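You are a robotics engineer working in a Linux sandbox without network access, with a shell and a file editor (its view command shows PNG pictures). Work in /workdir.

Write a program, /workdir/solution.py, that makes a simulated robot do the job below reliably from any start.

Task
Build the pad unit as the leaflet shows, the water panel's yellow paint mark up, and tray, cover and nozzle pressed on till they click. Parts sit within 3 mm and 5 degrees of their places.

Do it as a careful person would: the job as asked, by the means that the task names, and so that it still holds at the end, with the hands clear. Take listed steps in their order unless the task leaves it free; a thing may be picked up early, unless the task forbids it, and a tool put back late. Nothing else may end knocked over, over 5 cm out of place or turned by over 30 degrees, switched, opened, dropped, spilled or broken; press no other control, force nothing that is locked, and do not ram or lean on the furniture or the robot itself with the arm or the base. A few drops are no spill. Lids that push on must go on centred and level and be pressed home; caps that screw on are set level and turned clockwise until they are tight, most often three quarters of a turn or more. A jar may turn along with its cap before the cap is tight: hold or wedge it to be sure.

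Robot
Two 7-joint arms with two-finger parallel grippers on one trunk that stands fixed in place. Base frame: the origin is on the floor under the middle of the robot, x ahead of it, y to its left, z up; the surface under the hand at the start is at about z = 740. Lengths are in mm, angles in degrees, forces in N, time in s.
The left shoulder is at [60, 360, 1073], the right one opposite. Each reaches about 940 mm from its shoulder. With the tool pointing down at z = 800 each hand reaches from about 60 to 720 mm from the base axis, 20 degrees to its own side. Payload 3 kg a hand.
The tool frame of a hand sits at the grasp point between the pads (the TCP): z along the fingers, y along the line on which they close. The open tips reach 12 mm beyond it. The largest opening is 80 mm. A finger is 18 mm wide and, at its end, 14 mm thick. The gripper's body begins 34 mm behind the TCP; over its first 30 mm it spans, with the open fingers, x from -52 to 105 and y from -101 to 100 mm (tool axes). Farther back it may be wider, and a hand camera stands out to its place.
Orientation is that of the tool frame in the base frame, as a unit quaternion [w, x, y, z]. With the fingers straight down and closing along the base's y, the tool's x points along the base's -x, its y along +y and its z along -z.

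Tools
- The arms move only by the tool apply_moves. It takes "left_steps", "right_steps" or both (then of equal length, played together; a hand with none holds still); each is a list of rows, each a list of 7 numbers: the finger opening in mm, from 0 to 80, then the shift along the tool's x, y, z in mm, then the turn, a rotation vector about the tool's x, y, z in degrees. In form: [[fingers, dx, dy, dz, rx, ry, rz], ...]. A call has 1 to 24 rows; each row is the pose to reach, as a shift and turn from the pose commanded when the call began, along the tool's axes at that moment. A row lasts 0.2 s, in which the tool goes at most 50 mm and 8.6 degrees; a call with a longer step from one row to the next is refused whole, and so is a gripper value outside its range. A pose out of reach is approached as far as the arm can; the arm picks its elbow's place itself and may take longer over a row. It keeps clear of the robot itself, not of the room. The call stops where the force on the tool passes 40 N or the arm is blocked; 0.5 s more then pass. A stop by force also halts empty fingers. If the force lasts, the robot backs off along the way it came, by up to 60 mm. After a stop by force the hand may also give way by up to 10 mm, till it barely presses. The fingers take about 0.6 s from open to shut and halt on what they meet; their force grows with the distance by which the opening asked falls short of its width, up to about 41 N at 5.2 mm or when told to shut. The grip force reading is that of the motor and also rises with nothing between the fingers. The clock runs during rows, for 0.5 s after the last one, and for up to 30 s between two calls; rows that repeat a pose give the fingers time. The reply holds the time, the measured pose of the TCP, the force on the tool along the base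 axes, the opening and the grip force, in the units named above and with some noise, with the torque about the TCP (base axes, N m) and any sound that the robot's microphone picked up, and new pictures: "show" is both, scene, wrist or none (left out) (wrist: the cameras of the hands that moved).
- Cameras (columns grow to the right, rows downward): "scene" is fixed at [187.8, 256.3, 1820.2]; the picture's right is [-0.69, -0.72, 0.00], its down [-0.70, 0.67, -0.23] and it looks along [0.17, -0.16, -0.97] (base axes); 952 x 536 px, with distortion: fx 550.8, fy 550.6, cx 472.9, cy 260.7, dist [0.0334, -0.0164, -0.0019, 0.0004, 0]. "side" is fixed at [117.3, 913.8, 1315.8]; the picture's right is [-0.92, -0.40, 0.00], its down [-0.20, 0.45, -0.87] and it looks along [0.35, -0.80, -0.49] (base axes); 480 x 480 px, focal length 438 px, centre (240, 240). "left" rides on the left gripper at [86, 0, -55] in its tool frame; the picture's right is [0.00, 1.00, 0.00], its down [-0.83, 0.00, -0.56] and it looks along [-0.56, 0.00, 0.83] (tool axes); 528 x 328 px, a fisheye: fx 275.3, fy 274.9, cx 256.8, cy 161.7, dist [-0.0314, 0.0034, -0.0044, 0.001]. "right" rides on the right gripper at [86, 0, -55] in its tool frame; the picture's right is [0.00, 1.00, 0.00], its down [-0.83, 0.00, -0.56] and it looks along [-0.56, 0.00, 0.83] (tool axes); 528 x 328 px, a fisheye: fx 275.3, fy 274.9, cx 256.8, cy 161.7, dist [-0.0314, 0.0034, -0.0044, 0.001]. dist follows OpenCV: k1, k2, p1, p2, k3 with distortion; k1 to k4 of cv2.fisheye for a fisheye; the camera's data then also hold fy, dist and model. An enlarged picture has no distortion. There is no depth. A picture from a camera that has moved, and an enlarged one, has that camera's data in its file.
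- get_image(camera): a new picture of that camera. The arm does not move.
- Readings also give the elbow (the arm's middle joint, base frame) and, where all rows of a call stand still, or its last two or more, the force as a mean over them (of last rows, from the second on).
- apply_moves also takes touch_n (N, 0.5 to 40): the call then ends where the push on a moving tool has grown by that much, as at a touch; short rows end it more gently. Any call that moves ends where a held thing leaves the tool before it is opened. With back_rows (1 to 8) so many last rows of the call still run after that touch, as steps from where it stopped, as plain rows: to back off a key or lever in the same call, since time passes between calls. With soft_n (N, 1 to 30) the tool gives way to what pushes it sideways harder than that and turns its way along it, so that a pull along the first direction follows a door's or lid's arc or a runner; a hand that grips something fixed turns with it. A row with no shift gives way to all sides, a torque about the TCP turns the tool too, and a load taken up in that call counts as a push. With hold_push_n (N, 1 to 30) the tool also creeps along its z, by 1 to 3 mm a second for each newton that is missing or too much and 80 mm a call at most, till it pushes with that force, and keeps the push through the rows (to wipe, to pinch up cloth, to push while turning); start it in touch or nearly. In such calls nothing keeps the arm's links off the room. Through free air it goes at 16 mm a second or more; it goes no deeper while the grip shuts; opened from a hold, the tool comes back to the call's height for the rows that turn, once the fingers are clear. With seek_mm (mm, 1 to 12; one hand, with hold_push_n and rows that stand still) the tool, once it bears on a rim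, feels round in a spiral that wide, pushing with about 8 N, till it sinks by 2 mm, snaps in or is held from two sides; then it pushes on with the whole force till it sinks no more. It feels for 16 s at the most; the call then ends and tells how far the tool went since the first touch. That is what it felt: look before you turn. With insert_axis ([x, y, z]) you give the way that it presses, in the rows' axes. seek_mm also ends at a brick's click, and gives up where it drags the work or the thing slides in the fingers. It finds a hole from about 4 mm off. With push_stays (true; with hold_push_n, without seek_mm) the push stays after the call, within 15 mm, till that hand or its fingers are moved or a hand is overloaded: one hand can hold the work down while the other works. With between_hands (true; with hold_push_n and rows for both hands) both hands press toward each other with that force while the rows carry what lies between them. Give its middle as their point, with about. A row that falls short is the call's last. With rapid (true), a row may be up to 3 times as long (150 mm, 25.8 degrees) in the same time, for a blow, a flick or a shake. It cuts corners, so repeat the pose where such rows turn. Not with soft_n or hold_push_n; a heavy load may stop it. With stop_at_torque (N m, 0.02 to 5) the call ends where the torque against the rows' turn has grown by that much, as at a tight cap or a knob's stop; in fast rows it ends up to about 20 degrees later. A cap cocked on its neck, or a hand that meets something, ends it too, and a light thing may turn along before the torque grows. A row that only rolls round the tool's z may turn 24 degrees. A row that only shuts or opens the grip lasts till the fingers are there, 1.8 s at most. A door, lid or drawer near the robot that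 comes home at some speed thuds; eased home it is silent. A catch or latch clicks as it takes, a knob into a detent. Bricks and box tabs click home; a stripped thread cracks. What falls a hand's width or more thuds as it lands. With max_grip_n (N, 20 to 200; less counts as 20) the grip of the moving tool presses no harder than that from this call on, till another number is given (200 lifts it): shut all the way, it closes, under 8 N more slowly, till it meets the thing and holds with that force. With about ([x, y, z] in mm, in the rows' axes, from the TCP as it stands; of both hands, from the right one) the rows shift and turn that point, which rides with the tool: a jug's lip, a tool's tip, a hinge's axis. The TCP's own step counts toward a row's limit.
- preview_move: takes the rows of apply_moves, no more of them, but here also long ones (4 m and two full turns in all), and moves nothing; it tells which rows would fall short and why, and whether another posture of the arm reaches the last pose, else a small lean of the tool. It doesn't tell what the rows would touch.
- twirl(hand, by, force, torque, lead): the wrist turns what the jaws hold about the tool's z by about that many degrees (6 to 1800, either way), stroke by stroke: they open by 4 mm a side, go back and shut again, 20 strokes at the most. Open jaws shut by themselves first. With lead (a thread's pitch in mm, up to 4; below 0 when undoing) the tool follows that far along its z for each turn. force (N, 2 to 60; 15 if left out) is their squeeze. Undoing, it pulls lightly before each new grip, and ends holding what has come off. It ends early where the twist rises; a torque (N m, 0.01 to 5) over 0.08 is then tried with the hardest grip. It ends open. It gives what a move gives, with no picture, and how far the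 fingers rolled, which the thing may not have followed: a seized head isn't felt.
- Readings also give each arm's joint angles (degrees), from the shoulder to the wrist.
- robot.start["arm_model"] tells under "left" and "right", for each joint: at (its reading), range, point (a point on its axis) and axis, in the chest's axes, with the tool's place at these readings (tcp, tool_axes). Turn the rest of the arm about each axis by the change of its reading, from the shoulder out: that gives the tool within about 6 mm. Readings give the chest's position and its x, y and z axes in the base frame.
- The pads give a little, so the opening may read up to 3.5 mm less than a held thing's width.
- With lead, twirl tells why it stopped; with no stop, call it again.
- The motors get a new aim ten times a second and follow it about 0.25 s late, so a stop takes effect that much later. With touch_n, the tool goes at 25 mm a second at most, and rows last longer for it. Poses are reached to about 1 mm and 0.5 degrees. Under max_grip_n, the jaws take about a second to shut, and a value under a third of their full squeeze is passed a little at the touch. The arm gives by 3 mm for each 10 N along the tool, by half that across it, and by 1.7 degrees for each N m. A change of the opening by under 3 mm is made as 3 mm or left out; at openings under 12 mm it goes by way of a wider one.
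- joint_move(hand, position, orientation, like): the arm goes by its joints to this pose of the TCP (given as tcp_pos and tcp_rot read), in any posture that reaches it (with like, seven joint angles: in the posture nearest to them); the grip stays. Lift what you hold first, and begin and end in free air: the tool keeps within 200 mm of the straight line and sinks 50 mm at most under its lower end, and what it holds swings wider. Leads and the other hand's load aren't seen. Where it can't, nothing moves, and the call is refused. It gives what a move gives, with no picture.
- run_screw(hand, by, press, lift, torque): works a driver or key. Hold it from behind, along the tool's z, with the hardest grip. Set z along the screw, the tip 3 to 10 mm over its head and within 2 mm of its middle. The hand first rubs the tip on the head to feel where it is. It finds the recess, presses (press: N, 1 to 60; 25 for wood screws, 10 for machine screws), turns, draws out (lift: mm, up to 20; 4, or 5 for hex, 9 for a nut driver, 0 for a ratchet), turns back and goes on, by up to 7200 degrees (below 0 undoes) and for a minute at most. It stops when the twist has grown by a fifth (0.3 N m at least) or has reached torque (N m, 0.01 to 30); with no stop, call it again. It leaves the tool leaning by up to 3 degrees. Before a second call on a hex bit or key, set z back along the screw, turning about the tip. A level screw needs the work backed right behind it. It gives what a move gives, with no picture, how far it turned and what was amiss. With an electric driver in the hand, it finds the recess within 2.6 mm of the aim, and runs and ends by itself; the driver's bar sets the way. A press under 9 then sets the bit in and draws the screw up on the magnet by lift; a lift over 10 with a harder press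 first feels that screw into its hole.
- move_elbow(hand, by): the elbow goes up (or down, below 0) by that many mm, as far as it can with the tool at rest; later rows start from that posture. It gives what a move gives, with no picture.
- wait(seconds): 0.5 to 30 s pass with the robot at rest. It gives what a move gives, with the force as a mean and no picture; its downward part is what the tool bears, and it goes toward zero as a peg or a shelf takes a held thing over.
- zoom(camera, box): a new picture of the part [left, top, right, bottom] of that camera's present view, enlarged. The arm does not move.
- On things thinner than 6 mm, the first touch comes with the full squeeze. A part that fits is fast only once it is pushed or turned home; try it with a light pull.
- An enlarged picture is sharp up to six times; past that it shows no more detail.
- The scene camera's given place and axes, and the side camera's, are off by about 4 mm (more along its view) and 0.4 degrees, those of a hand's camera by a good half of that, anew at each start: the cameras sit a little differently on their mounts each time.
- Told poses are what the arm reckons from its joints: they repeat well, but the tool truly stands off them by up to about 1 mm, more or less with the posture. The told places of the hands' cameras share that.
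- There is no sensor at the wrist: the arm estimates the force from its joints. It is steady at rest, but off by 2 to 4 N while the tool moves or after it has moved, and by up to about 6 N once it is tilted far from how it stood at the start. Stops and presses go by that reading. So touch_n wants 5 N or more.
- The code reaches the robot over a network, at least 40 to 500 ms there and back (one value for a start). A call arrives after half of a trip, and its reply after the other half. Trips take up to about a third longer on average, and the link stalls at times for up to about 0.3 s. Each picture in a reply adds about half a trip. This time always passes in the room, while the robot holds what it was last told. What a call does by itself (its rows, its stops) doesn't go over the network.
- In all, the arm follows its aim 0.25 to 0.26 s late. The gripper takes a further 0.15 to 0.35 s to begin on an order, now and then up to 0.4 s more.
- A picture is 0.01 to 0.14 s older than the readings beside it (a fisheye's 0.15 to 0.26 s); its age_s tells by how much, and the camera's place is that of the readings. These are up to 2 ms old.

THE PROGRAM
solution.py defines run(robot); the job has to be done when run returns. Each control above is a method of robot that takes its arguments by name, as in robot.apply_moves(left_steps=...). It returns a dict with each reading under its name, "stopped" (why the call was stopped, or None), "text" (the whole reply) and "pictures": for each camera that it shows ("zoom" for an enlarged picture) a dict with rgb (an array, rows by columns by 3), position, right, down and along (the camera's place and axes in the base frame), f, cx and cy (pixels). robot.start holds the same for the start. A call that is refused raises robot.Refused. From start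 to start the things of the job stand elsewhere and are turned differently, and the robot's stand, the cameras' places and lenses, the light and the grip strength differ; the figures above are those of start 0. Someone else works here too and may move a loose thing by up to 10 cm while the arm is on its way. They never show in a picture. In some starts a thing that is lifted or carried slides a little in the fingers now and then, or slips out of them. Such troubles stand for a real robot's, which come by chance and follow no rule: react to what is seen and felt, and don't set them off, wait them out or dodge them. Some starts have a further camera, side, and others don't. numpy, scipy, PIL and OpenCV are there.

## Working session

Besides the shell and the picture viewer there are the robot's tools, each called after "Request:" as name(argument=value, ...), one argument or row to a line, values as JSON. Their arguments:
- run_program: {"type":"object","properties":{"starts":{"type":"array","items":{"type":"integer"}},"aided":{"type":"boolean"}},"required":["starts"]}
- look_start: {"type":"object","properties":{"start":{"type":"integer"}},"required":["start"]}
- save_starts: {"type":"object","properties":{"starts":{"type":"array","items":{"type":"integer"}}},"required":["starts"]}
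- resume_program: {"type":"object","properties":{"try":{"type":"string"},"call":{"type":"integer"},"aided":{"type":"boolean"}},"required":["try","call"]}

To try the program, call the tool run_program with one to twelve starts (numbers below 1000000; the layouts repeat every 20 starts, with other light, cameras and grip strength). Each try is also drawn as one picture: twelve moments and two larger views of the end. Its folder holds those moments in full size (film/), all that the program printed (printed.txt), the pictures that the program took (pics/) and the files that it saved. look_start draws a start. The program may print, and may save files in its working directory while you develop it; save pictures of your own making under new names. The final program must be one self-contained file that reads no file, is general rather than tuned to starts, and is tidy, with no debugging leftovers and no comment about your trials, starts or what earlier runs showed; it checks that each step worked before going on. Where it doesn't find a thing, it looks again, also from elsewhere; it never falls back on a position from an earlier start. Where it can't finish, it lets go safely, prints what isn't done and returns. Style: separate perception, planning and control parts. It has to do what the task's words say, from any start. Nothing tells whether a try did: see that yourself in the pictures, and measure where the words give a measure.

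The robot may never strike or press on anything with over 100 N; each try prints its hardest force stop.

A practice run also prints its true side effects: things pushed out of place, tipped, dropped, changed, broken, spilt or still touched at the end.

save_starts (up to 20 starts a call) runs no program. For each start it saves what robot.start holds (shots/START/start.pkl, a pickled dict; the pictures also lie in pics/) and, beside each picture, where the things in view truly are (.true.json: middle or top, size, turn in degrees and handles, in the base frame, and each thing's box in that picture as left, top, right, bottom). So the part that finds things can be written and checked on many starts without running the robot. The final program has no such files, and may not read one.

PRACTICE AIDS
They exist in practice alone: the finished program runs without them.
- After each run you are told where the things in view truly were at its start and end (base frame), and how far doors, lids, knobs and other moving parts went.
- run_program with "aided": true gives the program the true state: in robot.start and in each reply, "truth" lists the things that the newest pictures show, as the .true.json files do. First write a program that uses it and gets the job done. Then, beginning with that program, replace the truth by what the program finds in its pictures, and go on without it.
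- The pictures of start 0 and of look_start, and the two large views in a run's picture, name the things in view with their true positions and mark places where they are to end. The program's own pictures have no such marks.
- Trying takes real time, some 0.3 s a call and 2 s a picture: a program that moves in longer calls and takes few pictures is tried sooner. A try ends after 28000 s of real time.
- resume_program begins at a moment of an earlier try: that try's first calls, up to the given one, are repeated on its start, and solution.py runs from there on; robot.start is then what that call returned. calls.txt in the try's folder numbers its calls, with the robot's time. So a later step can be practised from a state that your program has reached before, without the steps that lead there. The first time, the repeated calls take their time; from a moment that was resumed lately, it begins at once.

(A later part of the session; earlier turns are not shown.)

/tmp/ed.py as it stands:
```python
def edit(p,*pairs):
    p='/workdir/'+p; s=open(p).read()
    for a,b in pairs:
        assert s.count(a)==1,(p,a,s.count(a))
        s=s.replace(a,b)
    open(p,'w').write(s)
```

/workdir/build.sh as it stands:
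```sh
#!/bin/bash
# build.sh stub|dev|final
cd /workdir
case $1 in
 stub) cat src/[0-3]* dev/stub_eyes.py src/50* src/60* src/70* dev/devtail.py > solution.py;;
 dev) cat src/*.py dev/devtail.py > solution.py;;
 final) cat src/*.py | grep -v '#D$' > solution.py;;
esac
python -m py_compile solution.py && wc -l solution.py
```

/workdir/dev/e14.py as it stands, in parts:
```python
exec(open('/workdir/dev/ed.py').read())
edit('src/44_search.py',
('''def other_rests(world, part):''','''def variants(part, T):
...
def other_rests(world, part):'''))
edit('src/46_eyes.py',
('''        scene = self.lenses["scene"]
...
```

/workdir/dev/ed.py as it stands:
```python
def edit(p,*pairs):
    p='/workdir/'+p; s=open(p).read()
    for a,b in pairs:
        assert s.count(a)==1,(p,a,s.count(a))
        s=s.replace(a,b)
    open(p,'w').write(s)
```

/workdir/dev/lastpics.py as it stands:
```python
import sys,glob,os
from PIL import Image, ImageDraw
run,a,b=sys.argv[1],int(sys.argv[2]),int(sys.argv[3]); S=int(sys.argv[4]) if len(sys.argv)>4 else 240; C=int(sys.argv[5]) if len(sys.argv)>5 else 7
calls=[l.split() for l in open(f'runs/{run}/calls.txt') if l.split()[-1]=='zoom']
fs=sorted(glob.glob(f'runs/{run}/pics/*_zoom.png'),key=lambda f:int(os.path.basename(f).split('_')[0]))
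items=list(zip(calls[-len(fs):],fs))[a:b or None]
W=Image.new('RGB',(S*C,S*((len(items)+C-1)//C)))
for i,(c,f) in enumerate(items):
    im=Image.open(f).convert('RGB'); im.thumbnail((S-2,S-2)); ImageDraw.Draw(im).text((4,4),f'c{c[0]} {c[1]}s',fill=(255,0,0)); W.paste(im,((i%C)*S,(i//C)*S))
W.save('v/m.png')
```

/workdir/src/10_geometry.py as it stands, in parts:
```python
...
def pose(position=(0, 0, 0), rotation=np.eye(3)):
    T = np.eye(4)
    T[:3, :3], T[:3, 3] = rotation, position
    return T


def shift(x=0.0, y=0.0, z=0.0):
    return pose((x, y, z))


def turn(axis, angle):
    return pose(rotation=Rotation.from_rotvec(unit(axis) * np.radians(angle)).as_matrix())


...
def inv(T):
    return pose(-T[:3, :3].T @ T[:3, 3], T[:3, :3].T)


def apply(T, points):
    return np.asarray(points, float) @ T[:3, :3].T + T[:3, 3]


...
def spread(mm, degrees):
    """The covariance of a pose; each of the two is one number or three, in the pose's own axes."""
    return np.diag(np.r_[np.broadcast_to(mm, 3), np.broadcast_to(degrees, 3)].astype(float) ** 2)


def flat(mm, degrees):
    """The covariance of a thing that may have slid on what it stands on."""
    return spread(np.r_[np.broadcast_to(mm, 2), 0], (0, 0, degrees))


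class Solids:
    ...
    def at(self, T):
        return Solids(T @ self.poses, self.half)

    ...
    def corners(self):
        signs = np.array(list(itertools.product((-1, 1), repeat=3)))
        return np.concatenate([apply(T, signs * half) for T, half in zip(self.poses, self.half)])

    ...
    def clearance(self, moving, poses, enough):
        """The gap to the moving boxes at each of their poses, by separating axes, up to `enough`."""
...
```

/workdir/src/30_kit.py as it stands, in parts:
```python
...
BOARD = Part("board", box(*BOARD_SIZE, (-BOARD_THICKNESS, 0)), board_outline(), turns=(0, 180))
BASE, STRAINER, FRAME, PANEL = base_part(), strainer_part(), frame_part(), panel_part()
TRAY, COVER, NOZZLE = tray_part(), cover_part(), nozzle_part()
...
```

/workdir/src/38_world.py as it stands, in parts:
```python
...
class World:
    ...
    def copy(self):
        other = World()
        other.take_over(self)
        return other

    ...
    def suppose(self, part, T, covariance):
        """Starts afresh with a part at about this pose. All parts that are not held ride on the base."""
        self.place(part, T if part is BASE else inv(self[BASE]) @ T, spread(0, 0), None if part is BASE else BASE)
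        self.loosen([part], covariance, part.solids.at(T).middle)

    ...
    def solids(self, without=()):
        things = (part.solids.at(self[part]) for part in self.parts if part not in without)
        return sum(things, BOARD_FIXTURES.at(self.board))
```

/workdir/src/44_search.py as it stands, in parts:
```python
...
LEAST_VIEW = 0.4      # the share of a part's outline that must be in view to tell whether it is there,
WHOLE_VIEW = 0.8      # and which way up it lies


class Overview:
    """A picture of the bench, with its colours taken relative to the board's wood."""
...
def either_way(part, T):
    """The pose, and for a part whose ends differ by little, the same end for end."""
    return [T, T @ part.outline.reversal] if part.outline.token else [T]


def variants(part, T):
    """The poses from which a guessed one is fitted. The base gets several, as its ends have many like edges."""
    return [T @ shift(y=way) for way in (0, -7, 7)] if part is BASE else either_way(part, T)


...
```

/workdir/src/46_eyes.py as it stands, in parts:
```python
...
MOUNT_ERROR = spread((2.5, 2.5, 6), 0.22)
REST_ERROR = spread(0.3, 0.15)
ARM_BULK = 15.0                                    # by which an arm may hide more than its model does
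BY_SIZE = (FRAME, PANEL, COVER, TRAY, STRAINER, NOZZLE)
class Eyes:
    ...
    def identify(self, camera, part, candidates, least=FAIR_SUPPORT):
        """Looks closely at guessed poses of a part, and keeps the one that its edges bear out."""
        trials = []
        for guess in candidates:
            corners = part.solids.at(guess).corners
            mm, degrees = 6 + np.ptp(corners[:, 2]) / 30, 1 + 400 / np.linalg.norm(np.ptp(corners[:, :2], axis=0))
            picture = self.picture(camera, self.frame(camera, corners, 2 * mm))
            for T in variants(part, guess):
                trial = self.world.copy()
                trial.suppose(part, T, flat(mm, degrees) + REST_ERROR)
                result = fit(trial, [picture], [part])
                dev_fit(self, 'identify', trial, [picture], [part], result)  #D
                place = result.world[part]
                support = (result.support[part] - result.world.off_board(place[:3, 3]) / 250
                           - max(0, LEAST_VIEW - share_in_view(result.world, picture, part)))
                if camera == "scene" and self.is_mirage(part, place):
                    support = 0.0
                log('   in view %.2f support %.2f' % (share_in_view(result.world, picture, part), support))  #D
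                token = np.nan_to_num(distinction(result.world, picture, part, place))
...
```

```bash
cd /workdir && cat dev/devtail.py | head -150; grep -n "class Solids" -A100 src/10_geometry.py | grep "def \|\"\"\""
```

```text
import pickle, time, traceback
np.set_printoptions(suppress=True, linewidth=200, precision=2)
DEV={'calls':[],'fits':[],'n':0,'t':0,'truth':{}}
LOG=open('log.txt','w')
def log(*a): print('%3d %5.0f'%(DEV['n'],DEV['t']),*a,flush=True,file=LOG)
NAMES={'drain strainer':STRAINER,'short pad frame':FRAME,'small water panel':PANEL,'black water tray':TRAY,'splash cover':COVER,'feed nozzle':NOZZLE,'drain base':BASE}
def dev_call(link,name,args,reply):
    DEV['n']+=1; DEV['t']=link.readings.get('time',0)
    if name=='zoom':
        reply['pictures']['zoom']['n']=DEV['n']
        for t in reply.get('truth',[]):
            if t['name'] in NAMES: DEV['truth'][NAMES[t['name']]]=(DEV['n'],t)
    if name not in('zoom','wait'):
        DEV['calls'].append((DEV['n'],name,args,{k:v for k,v in reply.items() if k not in('pictures','text','truth')}))
        extra=[l for l in reply['text'].split('\n') if not l.startswith(('time','left_','right_','chest','left joints','right joints','stops so far')) and 'as much as was asked' not in l]
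        if extra: log('TEXT',[l[:300] for l in extra])
_pi=Picture.__init__
def _init(self,data,*a): _pi(self,data,*a); self.n=data.get('n')
Picture.__init__=_init
def dev_name(k): return getattr(k,'name',k)
def dev_world(W): return dict(local={dev_name(k):v for k,v in W.local.items()},carrier={dev_name(k):dev_name(v) for k,v in W.carrier.items()},slot={dev_name(k):v for k,v in W.slot.items() if k in W or dev_name(k)!='pads'},covariance=W.covariance.astype(np.float32),mounted=[p.name for p in W.mounted])
CENTRE={BASE:52,STRAINER:12,FRAME:134.8,PANEL:0,TRAY:-25.5,COVER:-14.5,NOZZLE:7}
def dev_truth(W,part):
    if part not in DEV['truth'] or DEV['n']-DEV['truth'][part][0]>8: return ''
    t=DEV['truth'][part][1]; return ' T-B%s y%s t%s'%(np.round(np.array(t['centre'])-apply(W[part],[0,0,CENTRE[part]]),1),t['yaw'],t['tilt'])
def dev_fit(eyes,tag,W,pictures,parts,result,motion=None,frame=None):
    if tag=='follow':
        tag+=' '+','.join('%.2f:%.0f'%(r.support[parts[0]],r.evidence)+'*'*(r is result) for r in DEV['follow'])
        if not result: result=DEV.get('rejected') or DEV['follow'][-1]; tag+=' NONE'
    DEV['rejected']=None
    trial=result.world; support={p:result.support.get(p,0) for p in parts}
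    DEV['fits'].append(dict(tag=tag,motion=motion,frame=frame,pics=[(p.n,p.camera,p.screens.poses.astype(np.float32),p.screens.half) for p in pictures],parts=[p.name for p in parts],prior=dev_world(W),post=dev_world(trial),support={p.name:v for p,v in support.items()},widths={h.name:h.width for h in eyes.hands}))
    log('#%d'%(len(DEV['fits'])-1),tag,''.join(p.camera[0] for p in pictures),'; '.join('%s %.2f d%.1f/%.1f%s'%(p.name,support[p],*apart(W[p],trial[p]),dev_truth(trial,p)) for p in parts))
def dev_plan(tag,part,plan): log(tag,part.name,plan and (plan.hand.name,'%.1f'%plan.cost,np.round(twist(plan.grasp.tool)),plan.grasp.opening,np.round(plan.pick),None if plan.target is None else np.round(plan.target[:3,3])))
def dev_state(job,part,*more):
    W=job.world; log('  >',*more,part.name,'off',np.round(twist(inv(W.nearest_seat(part))@W[part]),1),'doubt',W.doubt(part,SUPPORT[part],apply(W[part],part.feet)),
        *[('slid',np.round(twist(h.held@h.grasp.tool),1)) for h in job.hands if h.load is part])
_run=run
def run(robot):
    t=time.process_time()
    try: _run(robot)
    except Exception as e: traceback.print_exc(file=LOG); print('EXC',repr(e))
    log('cpu',time.process_time()-t)
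    if 'truth' in robot.start:
        T={t['name']:t for t in robot.get_image(camera='scene').get('truth',[])}
        b=np.array((T.get('drain base') or DEV['truth'].get(BASE,(0,dict(centre=[0,0,0])))[1])['centre'])
        log('END base',b,*['%s %s'%(NAMES[k].name,np.array(t['centre'])-b) for k,t in T.items() if k in NAMES and NAMES[k] is not BASE])
    pickle.dump(dict(calls=DEV['calls'],fits=DEV['fits'],start={k:v for k,v in robot.start.items() if k!='pictures'}),open('dev.pkl','wb'))
86-    """A set of boxes, each given by the pose of its middle and half its three lengths."""
88-    def __init__(self, poses=(), half=()):
92-    def __add__(self, other):
95-    def at(self, T):
98-    def mirrored(self, *normals):
99-        """These boxes together with their mirror images."""
106-    def grown(self, by):
110-    def corners(self):
115-    def middle(self):
116-        """A level frame at the middle of the boxes."""
119-    def _local(self, points):
120-        """The points' coordinates in each box's axes, by axis, box and point."""
124-    def distances(self, points):
125-        """How far each point (columns) lies outside each box (rows)."""
129-    def clearance(self, moving, poses, enough):
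130-        """The gap to the moving boxes at each of their poses, by separating axes, up to `enough`."""
147-    def hide(self, eye, points, skin=0.7):
148-        """Which of these points lie behind or inside a box, seen from the eye."""
158-def box(x, y, z):
163-def cylinder(radius, z):
164-    """An upright cylinder, as four boxes that make up an octagon."""
```

```bash
cd /workdir && for f in runs/0[2-5]*_start*/printed.txt; do if grep -q "slipped out" $f; then echo "$(basename $(dirname $f)): $(grep -o 'the [a-z]* slipped' $f | awk '{print $2}' | tr '\n' ' ') -> $(grep -h 'built\|Not mounted' $f)"; fi; done; ls dev | tr '\n' ' '
```

```text
021_start24: tray tray  -> 
022_start23: tray  -> 
023_start20: strainer  -> 
024_start30: nozzle  -> The pad unit is built.
024_start39: cover  -> The pad unit is built.
025_start34: tray  -> Not mounted: tray, cover, nozzle
025_start44: nozzle  -> The pad unit is built.
028_start56: nozzle nozzle  -> The pad unit is built.
028_start58: nozzle  -> The pad unit is built.
030_start57: nozzle  -> The pad unit is built.
030_start62: nozzle  -> The pad unit is built.
031_start76: nozzle  -> The pad unit is built.
031_start77: nozzle  -> The pad unit is built.
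032_start74: cover  -> The pad unit is built.
032_start81: tray nozzle  -> Not mounted: nozzle
032_start85: nozzle  -> The pad unit is built.
032_start87: nozzle nozzle  -> The pad unit is built.
033_start30: cover nozzle  -> The pad unit is built.
033_start56: nozzle nozzle  -> The pad unit is built.
033_start57: nozzle nozzle  -> The pad unit is built.
033_start58: cover cover  -> The pad unit is built.
033_start76: cover  -> The pad unit is built.
033_start77: nozzle  -> The pad unit is built.
033_start81: cover  -> The pad unit is built.
033_start87: nozzle  -> The pad unit is built.
035_start44: nozzle nozzle  -> The pad unit is built.
035_start90: tray  -> Not mounted: tray, cover, nozzle
035_start91: strainer  -> The pad unit is built.
035_start97: strainer tray  -> Not mounted: tray, cover, nozzle
038_start103: tray  -> The pad unit is built.
038_start108: cover  -> The pad unit is built.
038_start112: nozzle nozzle  -> The pad unit is built.
039_start90: tray nozzle  -> The pad unit is built.
040_start90: tray  -> The pad unit is built.
041_start113: nozzle  -> The pad unit is built.
041_start124: tray  -> The pad unit is built.
042_start133: nozzle nozzle nozzle  -> The pad unit is built.
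043_start124: nozzle nozzle  -> The pad unit is built.
043_start135: nozzle  -> The pad unit is built.
043_start76: cover  -> The pad unit is built.
044_start138: tray  -> The pad unit is built.
044_start146: strainer nozzle  -> The pad unit is built.
045_start151: cover nozzle  -> The pad unit is built.
045_start155: cover  -> The pad unit is built.
046_start153: cover  -> The pad unit is built.
047_start138: nozzle nozzle  -> The pad unit is built.
047_start153: nozzle  -> The pad unit is built.
048_start167: nozzle nozzle  -> The pad unit is built.
049_start163: nozzle  -> Not mounted: nozzle
049_start167: nozzle  -> The pad unit is built.
051_start163: tray  -> The pad unit is built.
052_start114: strainer  -> The pad unit is built.
052_start163: tray  -> The pad unit is built.
053_start171: tray  -> The pad unit is built.
053_start175: nozzle  -> The pad unit is built.
053_start176: tray tray nozzle nozzle  -> The pad unit is built.
054_start171: tray nozzle  -> The pad unit is built.
056_start182: nozzle nozzle  -> The pad unit is built.
056_start186: cover  -> Not mounted: cover, nozzle
armov.py calib.py calls.py chain.py colstat.py devtail.py e1.py e10.py e11.py e12.py e13.py e14.py e2.py e3.py e4.py e5.py e6.py e7.py e8.py e9.py ed.py f1.py fake.py gaugestat.py k1.py kin.py lab.py lastpics.py m1.py m2.py mont.py ov.py ov2.py ov3.py p1.py p2.py p3.py p4.py pads.py pads2.py panelstat.py pl.py rect.py rel.py resume.py rf.py roll.py roll2.py rp.py second.py sf.py sheet.py stub_eyes.py t_dbg.py t_links.py t_null.py t_plan.py t_tight.py tomo.py tomo2.py tour.py unused.py xlib.py yellow.py 
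```

```bash
cd /workdir && cat dev/resume.py; grep -n "^class Link" -A62 src/60_control.py; sed -n 86,170p src/10_geometry.py
```

```text
# resume.py run fit [forget...] : appends to the dev build a hook that begins with the world of that logged fit
import sys,pickle,base64,zlib,numpy as np
run,i=sys.argv[1],int(sys.argv[2]); D=pickle.load(open(f'runs/{run}/dev.pkl','rb'))
S=pickle.load(open('shots/0/start.pkl','rb'))
import json,glob
lens={}
for cam in('scene','left','right'):
    p=S['pictures'][cam]; lens[cam]={k:(v if k!='rgb' else list(v.shape)) for k,v in p.items()}
def plain(x):
    if isinstance(x,np.ndarray): return x.tolist()
    if isinstance(x,dict): return {k:plain(v) for k,v in x.items()}
    if isinstance(x,(list,tuple)): return [plain(v) for v in x]
    if isinstance(x,slice): return [x.start,x.stop]
    if isinstance(x,np.generic): return x.item()
    return x
blob=base64.b64encode(zlib.compress(json.dumps(plain(dict(world=D['fits'][i]['post'],start={k:v for k,v in D['start'].items() if k!='truth'},lens=lens,forget=sys.argv[3:]))).encode())).decode()
open('solution.py','a').write('''

import json,zlib,base64
RES=json.loads(zlib.decompress(base64.b64decode("%s")))
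def _link_init(self,robot,world):
    self.robot,self.world=robot,world; self.readings,self.postures={}, {}; self.at_rest=True; self.clicked=False
    lens={k:dict(v,rgb=np.zeros(v['rgb'],np.uint8)) for k,v in RES['lens'].items()}
    self._take_in({**RES['start'],**robot.start,**robot.wait(seconds=0.5),'pictures':lens}); DEV['n']+=1
Link.__init__=_link_init
def _ready(job):
    P={p.name:p for p in (BASE,*ORDER)}; K=lambda k:P.get(k,k); d=RES['world']; W=job.world; told={k:v for k,v in W.local.items() if 'told' in str(k)}
    W.local={K(k):np.array(v) for k,v in d['local'].items()}; W.local.update(told); W.carrier={K(k):K(v) for k,v in d['carrier'].items()}; W.slot={K(k):slice(*v) for k,v in d['slot'].items()}
    W.covariance=np.array(d['covariance']); W.mounted=[K(k) for k in d['mounted']]
    for k in RES['forget']: W.forget(K(k))
    for h in job.hands: h.set_fingers(80)
    if 'dev_prepare' in globals(): dev_prepare(job)
Job.get_ready=_ready
_mount=Job.mount
Job.mount=lambda job,part: None if part in job.world.mounted else _mount(job,part)
''' % blob)
11:class Link:
12-    """Makes the calls to the robot, keeps its latest readings and tells the world of them."""
13-
14-    def __init__(self, robot, world):
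15-        self.robot, self.world = robot, world
16-        self.readings, self.postures = {}, {}
17-        self.at_rest = True
18-        self.clicked = False
19-        self._take_in(robot.start)
20-
21-    def call(self, name, **arguments):
22-        try:
23-            reply = getattr(self.robot, name)(**arguments)
24-        except self.robot.Refused as refusal:
25-            raise Refusal(f"{name} was refused: {refusal}") from refusal
26-        self.at_rest = name in ("wait", "zoom")
27-        self.clicked |= any(line.startswith("heard") and ("snap" in line or "click" in line)
28-                            for line in reply["text"].splitlines())
29-        self._take_in(reply)
30-        dev_call(self, name, arguments, reply)  #D
31-        return reply
32-
33-    def _take_in(self, reply):
34-        self.readings.update(reply)
35-        for side in SIDES:
36-            w, x, y, z = self.readings[f"{side}_tcp_rot"]
37-            told = pose(self.readings[f"{side}_tcp_pos"], Rotation.from_quat([x, y, z, w]).as_matrix())
38-            self.world.local[f"{side} as told"] = told
39-            posture = np.array(self.readings[f"{side}_joint angles"])
40-            if side in self.postures:
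41-                kept = np.exp(-np.abs(posture - self.postures[side]).max() / 70)
42-                self.world.fade(f"{side} tool", kept, pose(), ARM_ERROR)
43-            else:
44-                self.world.place(f"{side} tool", pose(), ARM_ERROR, f"{side} as told")
45-            self.postures[side] = posture
46-
47-
48-class Hand:
49-    """Moves one arm and its gripper, and keeps track of what it holds."""
50-
51-    def __init__(self, link, world, name):
52-        self.link, self.world, self.name = link, world, name
53-        self.side, self.tool = SIDES[name], f"{name} tool"
54-        self.arm = Arm(link.readings, name)
55-        self.command, self.opening = self.told, min(self.width, 80.0)
56-        self.load = self.grasp = self.grip_width = None
57-
58-    def _reading(self, name):
59-        return np.array(self.link.readings[f"{self.name}_{name}"], float)
60-
61-    @property
62-    def told(self):
63-        return self.world[f"{self.name} as told"]
64-
65-    @property
66-    def pose(self):
67-        return self.world[self.tool]
68-
69-    @property
70-    def aim(self):
71-        """Where the tool has been sent; friction in the joints keeps it a little off that."""
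72-        return self.command @ self.world.local[self.tool]
73-
    """A set of boxes, each given by the pose of its middle and half its three lengths."""

    def __init__(self, poses=(), half=()):
        self.poses = np.reshape(poses, (-1, 4, 4))
        self.half = np.reshape(half, (-1, 3))

    def __add__(self, other):
        return Solids(np.r_[self.poses, other.poses], np.r_[self.half, other.half])

    def at(self, T):
        return Solids(T @ self.poses, self.half)

    def mirrored(self, *normals):
        """These boxes together with their mirror images."""
        solids = self
        for normal in normals:
            flip = pose(rotation=np.eye(3) - 2 * np.outer(normal, normal))
            solids = solids + Solids(flip @ solids.poses @ flip, solids.half)
        return solids

    def grown(self, by):
        return Solids(self.poses, self.half + by)

    @property
    def corners(self):
        signs = np.array(list(itertools.product((-1, 1), repeat=3)))
        return np.concatenate([apply(T, signs * half) for T, half in zip(self.poses, self.half)])

    @property
    def middle(self):
        """A level frame at the middle of the boxes."""
        return pose((self.corners.min(0) + self.corners.max(0)) / 2)

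    def _local(self, points):
        """The points' coordinates in each box's axes, by axis, box and point."""
        ways = self.poses[:, :3, :3].transpose(2, 0, 1)
        return ways @ points.T - (ways * self.poses[:, :3, 3]).sum(2, keepdims=True)

    def distances(self, points):
        """How far each point (columns) lies outside each box (rows)."""
        out = np.abs(self._local(points)) - self.half.T[..., None]
        return np.sqrt((np.maximum(out, 0) ** 2).sum(0)) + np.minimum(out.max(0), 0)

    def clearance(self, moving, poses, enough):
        """The gap to the moving boxes at each of their poses, by separating axes, up to `enough`."""
        if len(poses) > 200:
            return np.concatenate([self.clearance(moving, poses[i:i + 200], enough) for i in range(0, len(poses), 200)])
        placed = (np.asarray(poses)[:, None] @ moving.poses).reshape(-1, 4, 4)
        half = np.tile(moving.half, (len(poses), 1))
        a, b = np.nonzero(self.distances(placed[:, :3, 3]) - np.linalg.norm(half, axis=1) < enough)
        own, other = self.poses[a, :3, :3].swapaxes(1, 2), placed[b, :3, :3].swapaxes(1, 2)
        offset = placed[b, :3, 3] - self.poses[a, :3, 3]
        crossed = np.cross(own[:, :, None], other[:, None]).reshape(-1, 9, 3) + 1e-7 * own[:, :1]
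        ways = unit(np.concatenate([own, other, crossed, offset[:, None]], 1))
        gaps = (np.abs(ways @ offset[..., None])
                - np.abs(ways @ own.swapaxes(1, 2)) @ self.half[a, :, None]
                - np.abs(ways @ other.swapaxes(1, 2)) @ half[b, :, None]).max((1, 2))
        least = np.full(len(poses), float(enough))
        np.minimum.at(least, b // len(moving.half), gaps)
        return least

    def hide(self, eye, points, skin=0.7):
        """Which of these points lie behind or inside a box, seen from the eye."""
        start = self._local(eye[None])
        way = self._local(points) - start
        way[np.abs(way) < 1e-9] = 1e-9
        half = np.maximum(self.half - skin, 0.1).T[..., None]
        a, b = (-half - start) / way, (half - start) / way
        enter, leave = np.minimum(a, b).max(0), np.maximum(a, b).min(0)
        return ((enter < leave) & (enter > 0) & (enter < 1)).any(0)


def box(x, y, z):
    limits = np.array([span(x), span(y), span(z)])
    return Solids(pose(limits.mean(1)), (limits[:, 1] - limits[:, 0]) / 2)


def cylinder(radius, z):
    """An upright cylinder, as four boxes that make up an octagon."""
    bar = box(0.96 * radius, 0.4 * radius, z)
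    return sum((bar.at(turn(Z, angle)) for angle in (45, 90, 135)), bar)
```

```bash
cd /workdir && rm -rf /tmp/src_bak_ctx15 && cp -r src /tmp/src_bak_ctx15 && cat > dev/e15.py <<'E'
exec(open('/workdir/dev/ed.py').read())
edit('src/44_search.py',
('''WHOLE_VIEW = 0.8      # and which way up it lies
''','''WHOLE_VIEW = 0.8      # and which way up it lies
REST_ERROR = spread(0.3, 0.15)          # of a part that lies flat,
LEAN_ERROR = spread((0, 0, 3), 2.5)     # and of one that leans on something
'''),
('''def variants(part, T):
    """The poses from which a guessed one is fitted. The base gets several, as its ends have many like edges."""
    return [T @ shift(y=way) for way in (0, -7, 7)] if part is BASE else either_way(part, T)
''','''def leaning(world, part, T):
    """If something keeps a long part from lying flat at this pose, the lowest pose with one end propped on it."""
    ground, length = part.solids.at(T).corners[:, 2].min(), part.solids.corners[:, 1].max()
    hinges = [(pose((*apply(T, end * length * Y)[:2], ground)), end * np.cross(Z, T[:3, 1])) for end in (-1, 1)]
    poses = np.array([foot @ turn(axis, angle) @ inv(foot) @ T for angle in range(20) for foot, axis in hinges])
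    free = (world.solids([part]) + BOARD.solids.at(world.board)).clearance(part.solids, poses, 1) > -1
    return [] if free[0] else poses[free][:1]


def variants(world, part, T):
    """The poses from which a guessed one is fitted, each with its error off the ground. The base gets
    several, as its ends have many like edges."""
    if part is BASE:
        return [(T @ shift(y=way), REST_ERROR) for way in (0, -7, 7)]
    propped = leaning(world, part, T) if part in (TRAY, COVER) else []
    return [(either, error) for poses, error in (([T], REST_ERROR), (propped, LEAN_ERROR))
            for one in poses for either in either_way(part, one)]
'''))
edit('src/46_eyes.py',
('''REST_ERROR = spread(0.3, 0.15)
''',''),
('''            for T in variants(part, guess):
                trial = self.world.copy()
                trial.suppose(part, T, flat(mm, degrees) + REST_ERROR)
''','''            for T, error in variants(self.world, part, guess):
                trial = self.world.copy()
                trial.suppose(part, T, flat(mm, degrees) + error)
'''))
E
python dev/e15.py && grep -n "^def turn" -A5 src/10_geometry.py && ./build.sh dev
```

```text
23:def turn(axis, angle):
24-    return pose(rotation=Rotation.from_rotvec(unit(axis) * np.radians(angle)).as_matrix())
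25-
26-
27-def axes(z, y):
28-    """The turn that has this z axis, and its y axis as near to y as can be."""
2722 solution.py
```

Request:
run_program(
  starts=[186],
  aided=true,
)

```text
start 186: the program ran to its end; ended at 712 s after 485 calls; force stops 0; side effects: none; picture: runs/057_start186/film.png
truly, at the start (base frame, mm): drain strainer middle [298.0, -209.0, 764.0], turned -23.0 degrees; short pad frame middle [429.0, 357.0, 780.0], turned -90.0 degrees; small water panel middle [430.0, -280.0, 878.0], turned -40.0 degrees; black water tray middle [330.0, 35.0, 777.0], turned -90.0 degrees; splash cover middle [455.0, 357.0, 765.0], turned 0.0 degrees; feed nozzle middle [393.0, -139.0, 762.0], turned 38.0 degrees; drain base middle [490.0, 35.0, 804.0], turned -90.0 degrees; pad leaflet middle [725.0, 214.0, 873.0], turned -93.0 degrees; pad kit board middle [430.0, 80.0, 761.0], turned -90.0 degrees; blue work t-shirt middle [658.0, -458.0, 788.0], its own corners (two of the hem, then the upper outer ends) [[649.0, -365.0, 749.0], [677.0, -468.0, 746.0], [528.0, -377.0, 756.0], [717.0, -389.0, 745.0]], the middle of its top edge [626.0, -567.0, 749.0], 12% lying open; white laundry tote middle [635.0, -466.0, 777.0], turned -180.0 degrees
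truly, at the end (base frame, mm): drain strainer middle [490.0, 35.0, 770.0], turned -14.0 degrees; short pad frame middle [490.0, 35.0, 933.0], turned -90.0 degrees; small water panel middle [490.0, 36.0, 938.0], turned 90.0 degrees; black water tray middle [490.0, 35.0, 1065.0], turned -90.0 degrees; splash cover middle [490.0, 35.0, 1096.0], turned -90.0 degrees; feed nozzle middle [490.0, 35.0, 1117.0], turned 90.0 degrees
The pad unit is built.
```

```bash
cd /workdir && grep -n "FINAL" -B1 -A4 runs/057_start186/log.txt | sed -n '18,34p' | cut -c1-170
```

```text
151-264   366 views right 18 [([4, 0, 230], 0.0, 1.1), ([-4, 0, 230], 0.0, 1.1), ([1, 4, 230], 1.4, 2.5)]
152-266   370 follow right 2 3.7s 72.0 want [  52  -12    0  118  -23   60 -119] off 1.0
153-270   371 #62 track rrr frame 0.75 d0.4/0.1 T-B[-0.6  0.2  0.1] y-90.0 t0; base 0.72 d1.0/0.1 T-B[ 1.4  0.2 -0.1] y-90.0 t0
--
215-355   495 #82 follow 0.78:60*,0.79:55,0.79:47 lllrr tray 0.78 d0.3/0.3 T-B[ 0.3 -0.2 -0.7] y-90.0 t0; frame 0.77 d1.2/0.1 T-B[-0.2  0.9  0. ] y-90.0 t0; base 0.76 d0.
216:355   495   > FINAL True tray off [-0.5  1.   1.   0.1 -0.2  0.1] doubt [0.2  0.15 0.31]
217-356   500 follow left 2 5.0s 49.0 want [-28 -32   0 131   0  81 -28] off 0.2
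218-358   505 follow right 2 4.6s 71.0 want [-28 -32   0 131   0  81 -28] off 0.4
219-360   506 #83 follow 0.81:3*,0.82:-1,0.82:-7 s cover 0.81 d0.0/0.1 T-B[0.2 0.7 0.2] y0.0 t0
220-361   506 #84 follow 0.80:1*,0.80:-4,0.81:-9 s nozzle 0.80 d0.1/0.0 T-B[ 0.4 -0.5  0.1] y38.0 t90
--
240-404   567 #91 follow 0.00:-0,0.88:83*,0.88:81 llrrs cover 0.88 d4.8/0.3 T-B[-0.1  0.3  0.3] y-90.0 t0; tray 0.81 d0.5/0.1 T-B[-0.2  0.8  0.1] y-90.0 t0; frame 0.84 d0
241:404   567   > FINAL True cover off [-0.1  0.5 -0.2 -0.1 -0.1  0. ] doubt [0.17 0.14 0.22]
242-406   574 follow right 2 7.1s 55.0 want [-28 -32   0 131   0  81 -28] off 0.5
243-408   578 follow left 2 3.4s 56.0 want [-28 -32   0 131   0  81 -28] off 0.1
244-411   581 #92 follow 0.80:-1*,0.82:-4,0.82:-9 s nozzle 0.80 d0.8/0.0 T-B[-0.6 -0.5  0.1] y38.0 t90
245-411   581 plan nozzle None
```

```bash
cd /workdir && ./build.sh dev && python dev/resume.py 057_start186 84 cover && python -m py_compile solution.py && echo ok
```

```text
2722 solution.py
ok
```

Request:
resume_program(
  try="056_start186",
  call=350,
  aided=true,
)

```text
start 186: the program ran to its end; ended at 1130 s after 417 calls; force stops 0; side effects: none; picture: runs/058_start186/film.png
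truly, at the start (base frame, mm): drain strainer middle [298.0, -209.0, 764.0], turned -23.0 degrees; short pad frame middle [429.0, 357.0, 780.0], turned -90.0 degrees; small water panel middle [430.0, -280.0, 878.0], turned -40.0 degrees; black water tray middle [330.0, 35.0, 777.0], turned -90.0 degrees; splash cover middle [455.0, 357.0, 765.0], turned 0.0 degrees; feed nozzle middle [393.0, -139.0, 762.0], turned 38.0 degrees; drain base middle [490.0, 35.0, 804.0], turned -90.0 degrees; pad leaflet middle [725.0, 214.0, 873.0], turned -93.0 degrees; pad kit board middle [430.0, 80.0, 761.0], turned -90.0 degrees; blue work t-shirt middle [658.0, -458.0, 788.0], its own corners (two of the hem, then the upper outer ends) [[649.0, -365.0, 749.0], [677.0, -468.0, 746.0], [528.0, -377.0, 756.0], [717.0, -389.0, 745.0]], the middle of its top edge [626.0, -567.0, 749.0], 12% lying open; white laundry tote middle [635.0, -466.0, 777.0], turned -180.0 degrees
truly, at the end (base frame, mm): drain strainer middle [491.0, 35.0, 770.0], turned -16.0 degrees; short pad frame middle [490.0, 34.0, 933.0], turned -90.0 degrees; small water panel middle [491.0, 35.0, 938.0], turned 90.0 degrees; black water tray middle [490.0, 34.0, 1065.0], turned -90.0 degrees; splash cover middle [497.0, 270.0, 772.0], turned -37.0 degrees; feed nozzle middle [393.0, -139.0, 762.0], turned 38.0 degrees
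Trouble: the cover is no longer where it was.
Trouble: the cover is no longer where it was.
Trouble: the cover is no longer where it was.
Trouble: the cover is no longer where it was.
Trouble: the cover is no longer where it was.
Trouble: the cover is no longer where it was.
Trouble: the cover is no longer where it was.
Trouble: the cover is no longer where it was.
Trouble: the cover is no longer where it was.
Trouble: the cover is no longer where it was.
Not mounted: cover, nozzle
```

```bash
cd /workdir && head -70 runs/058_start186/log.txt | cut -c1-190; python dev/lastpics.py 058_start186 0 15 300 5
```

```text
  2   508 #0 follow 0.81:4*,0.82:-3,0.82:-9 s nozzle 0.81 d0.0/0.0 T-B[ 0.4 -0.5  0.1] y38.0 t90
  4   508 #1 identify s cover 0.40 d6.0/0.3 T-B[3.  4.2 7.5] y-34.0 t25
  4   508    in view 0.84 support 0.40
  4   508 #2 identify s cover 0.38 d2.2/3.4 T-B[0.8 0.1 0.3] y-34.0 t25
  4   508    in view 0.84 support 0.38
  4   508 views right 92 [([-17, 30, 398], -20.0, -19.0), ([-7, 41, 478], -20.0, -18.9), ([-14, 25, 329], -20.0, -18.9)]
  7   516 follow right 3 8.3s 88.0 want [ 61 -14   0 136 -27  77 -49] off 1.4
 10   517 #3 identify r cover 0.78 d5.6/2.5 T-B[-120.8  644.9   19.5] y-34.0 t25
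 10   517    in view 0.10 support 0.30
 12   524 follow right 3 7.3s 87.0 want [-28 -32   0 131   0  81 -28] off 0.3
 12   524 views left 91 [([27, 10, 329], -20.0, -19.1), ([33, 12, 398], -20.0, -19.0), ([21, -36, 478], -20.0, -19.0)]
 13   526 follow left 2 2.1s 45.0 want [  2  -5   0 135  12  79  17] off 1.4
 16   528 #4 identify l cover 0.48 d0.3/0.2 T-B[3.2 1.9 7.5] y-34.0 t25
 16   528    in view 0.88 support 0.48
 16   528 #5 identify l cover 0.51 d1.2/1.0 T-B[ 4.7  2.5 -1.3] y-34.0 t25
 16   528    in view 0.86 support 0.51
 17   528 #6 identify l cover 0.12 d2.2/0.3 T-B[ 39.9 -19.9   7.5] y-34.0 t25
 17   528    in view 0.97 support 0.12
 18   531 follow left 2 3.8s 45.0 want [-28 -32   0 131   0  81 -28] off 0.4
 18   531 views right 81 [([-7, 41, 478], -20.0, -19.1), ([7, 41, 478], -20.0, -19.0), ([-21, 36, 478], -20.0, -19.0)]
 20   536 follow right 2 4.6s 67.0 want [ 40  -7   0 117 -27  87 -55] off 1.6
 24   542 follow right 2 5.3s 66.0 want [-28 -32   0 131   0  81 -28] off 0.4
 24   542 views left 94 [([17, -30, 398], -20.0, -19.2), ([6, -34, 398], -20.0, -19.1), ([27, -22, 398], -20.0, -19.1)]
 25   546 follow left 2 3.0s 42.0 want [ 15   1   0 119 -22  84 -38] off 5.6
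 28   547 #7 identify l cover 0.44 d2.8/0.3 T-B[2.6 0.9 7.4] y-34.0 t25
 28   547    in view 0.97 support 0.44
 28   547 #8 identify l cover 0.55 d0.3/4.0 T-B[ 1.1  0.2 -1.3] y-34.0 t25
 28   547    in view 1.00 support 0.55
 28   547 plan cover ('left', '8.2', array([  0.,   0.,  -3., 166.,  69.,   0.]), 45, array([ 13.,   5.,   0., 150.,  -5.,  24., -62.]), array([ 490.,   34., 1110.]))
 31   553 follow left 4 6.5s 60.0 want [ 13   5   0 150  -5  24 -62] off 2.3
 33   554 #9 follow 0.51:-9*,0.51:-15,0.52:-21 l cover 0.51 d3.0/2.1 T-B[ 0.9 -0.3 -4.1] y-34.0 t25
 33   554 moved by 5.3
 38   563 #10 follow 0.00:0,0.00:-3,0.00:-6 NONE l cover 0.22 d3.3/1.9 T-B[ 4.  -1.4 -3.1] y-34.0 t15
 40   563 #11 identify l cover 0.25 d1.8/0.6 T-B[-0.8  3.6  8.5] y-34.0 t15
 40   563    in view 0.80 support 0.25
 40   563 #12 identify l cover 0.38 d8.0/4.6 T-B[-2.8 -2.2 -5.2] y-34.0 t15
 40   563    in view 0.80 support 0.38
 41   563 #13 identify l cover 0.21 d10.6/2.8 T-B[115.5 -77.2   8.5] y-34.0 t15
 41   563    in view 0.72 support 0.21
 41   563 TROUBLE the cover is no longer where it was
 44   572 follow left 3 3.8s 55.0 want [-28 -32   0 131   0  81 -28] off 0.3
 47   575 #14 follow 0.82:5*,0.82:-2,0.82:-8 s nozzle 0.82 d0.0/0.0 T-B[ 0.4 -0.5  0.1] y38.0 t90
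 49   575 #15 identify s cover 0.38 d5.8/0.5 T-B[3.5 4.7 7.5] y-35.0 t25
 49   575    in view 0.84 support 0.00
 49   575 #16 identify s cover 0.54 d8.1/4.6 T-B[ 5.5  7.5 -0.9] y-35.0 t25
 49   575    in view 0.84 support 0.00
 49   575 views right 92 [([-17, 30, 398], -20.0, -19.0), ([-7, 41, 478], -20.0, -18.9), ([-14, 25, 329], -20.0, -18.9)]
 52   583 follow right 3 8.1s 88.0 want [ 61 -14   0 136 -27  77 -49] off 0.9
 55   584 #17 identify r cover 0.78 d5.7/2.5 T-B[-118.7  646.8   19.5] y-35.0 t25
 55   584    in view 0.10 support 0.30
 57   590 follow right 3 6.4s 88.0 want [-28 -32   0 131   0  81 -28] off 0.3
 57   590 views left 91 [([27, 10, 329], -20.0, -19.1), ([33, 12, 398], -20.0, -19.0), ([21, -36, 478], -20.0, -19.0)]
 58   592 follow left 2 2.0s 45.0 want [  2  -5   0 135  12  79  17] off 2.1
 61   594 #18 identify l cover 0.47 d2.1/0.5 T-B[3.3 2.3 7.5] y-35.0 t25
 61   594    in view 0.88 support 0.47
 61   594 #19 identify l cover 0.49 d1.7/1.2 T-B[ 4.7  3.3 -1.5] y-35.0 t25
 61   594    in view 0.86 support 0.49
 62   597 follow left 2 3.6s 45.0 want [-28 -32   0 131   0  81 -28] off 0.3
 62   597 views right 81 [([-7, 41, 478], -20.0, -19.1), ([7, 41, 478], -20.0, -19.0), ([-21, 36, 478], -20.0, -19.0)]
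 64   602 follow right 2 4.6s 67.0 want [ 40  -7   0 117 -27  87 -55] off 1.5
 68   608 follow right 2 5.3s 66.0 want [-28 -32   0 131   0  81 -28] off 0.3
 68   608 views left 94 [([17, -30, 398], -20.0, -19.2), ([6, -34, 398], -20.0, -19.1), ([27, -22, 398], -20.0, -19.1)]
 69   611 follow left 2 2.2s 42.0 want [ 15   1   0 119 -22  84 -38] off 5.2
 72   612 #20 identify l cover 0.44 d1.9/0.4 T-B[3.4 1.9 7.4] y-35.0 t25
 72   612    in view 0.97 support 0.44
 72   612 #21 identify l cover 0.61 d4.8/3.6 T-B[ 2.   1.4 -0.1] y-35.0 t25
 72   612    in view 1.00 support 0.61
 72   612 plan cover ('left', '9.0', array([  0.,   0.,  -3., 180.,   0.,   0.]), 45, array([  13.,    5.,    0.,  150.,   -4.,   23., -108.]), array([ 490.,   34., 1110.]))
 74   617 follow left 3 5.1s 70.0 want [  13    5    0  150   -4   23 -108] off 1.3
 76   618 #22 follow 0.00:0,0.00:-3,0.00:-6 NONE l cover 0.36 d2.1/0.4 T-B[0.  0.7 0.3] y-35.0 t25
```

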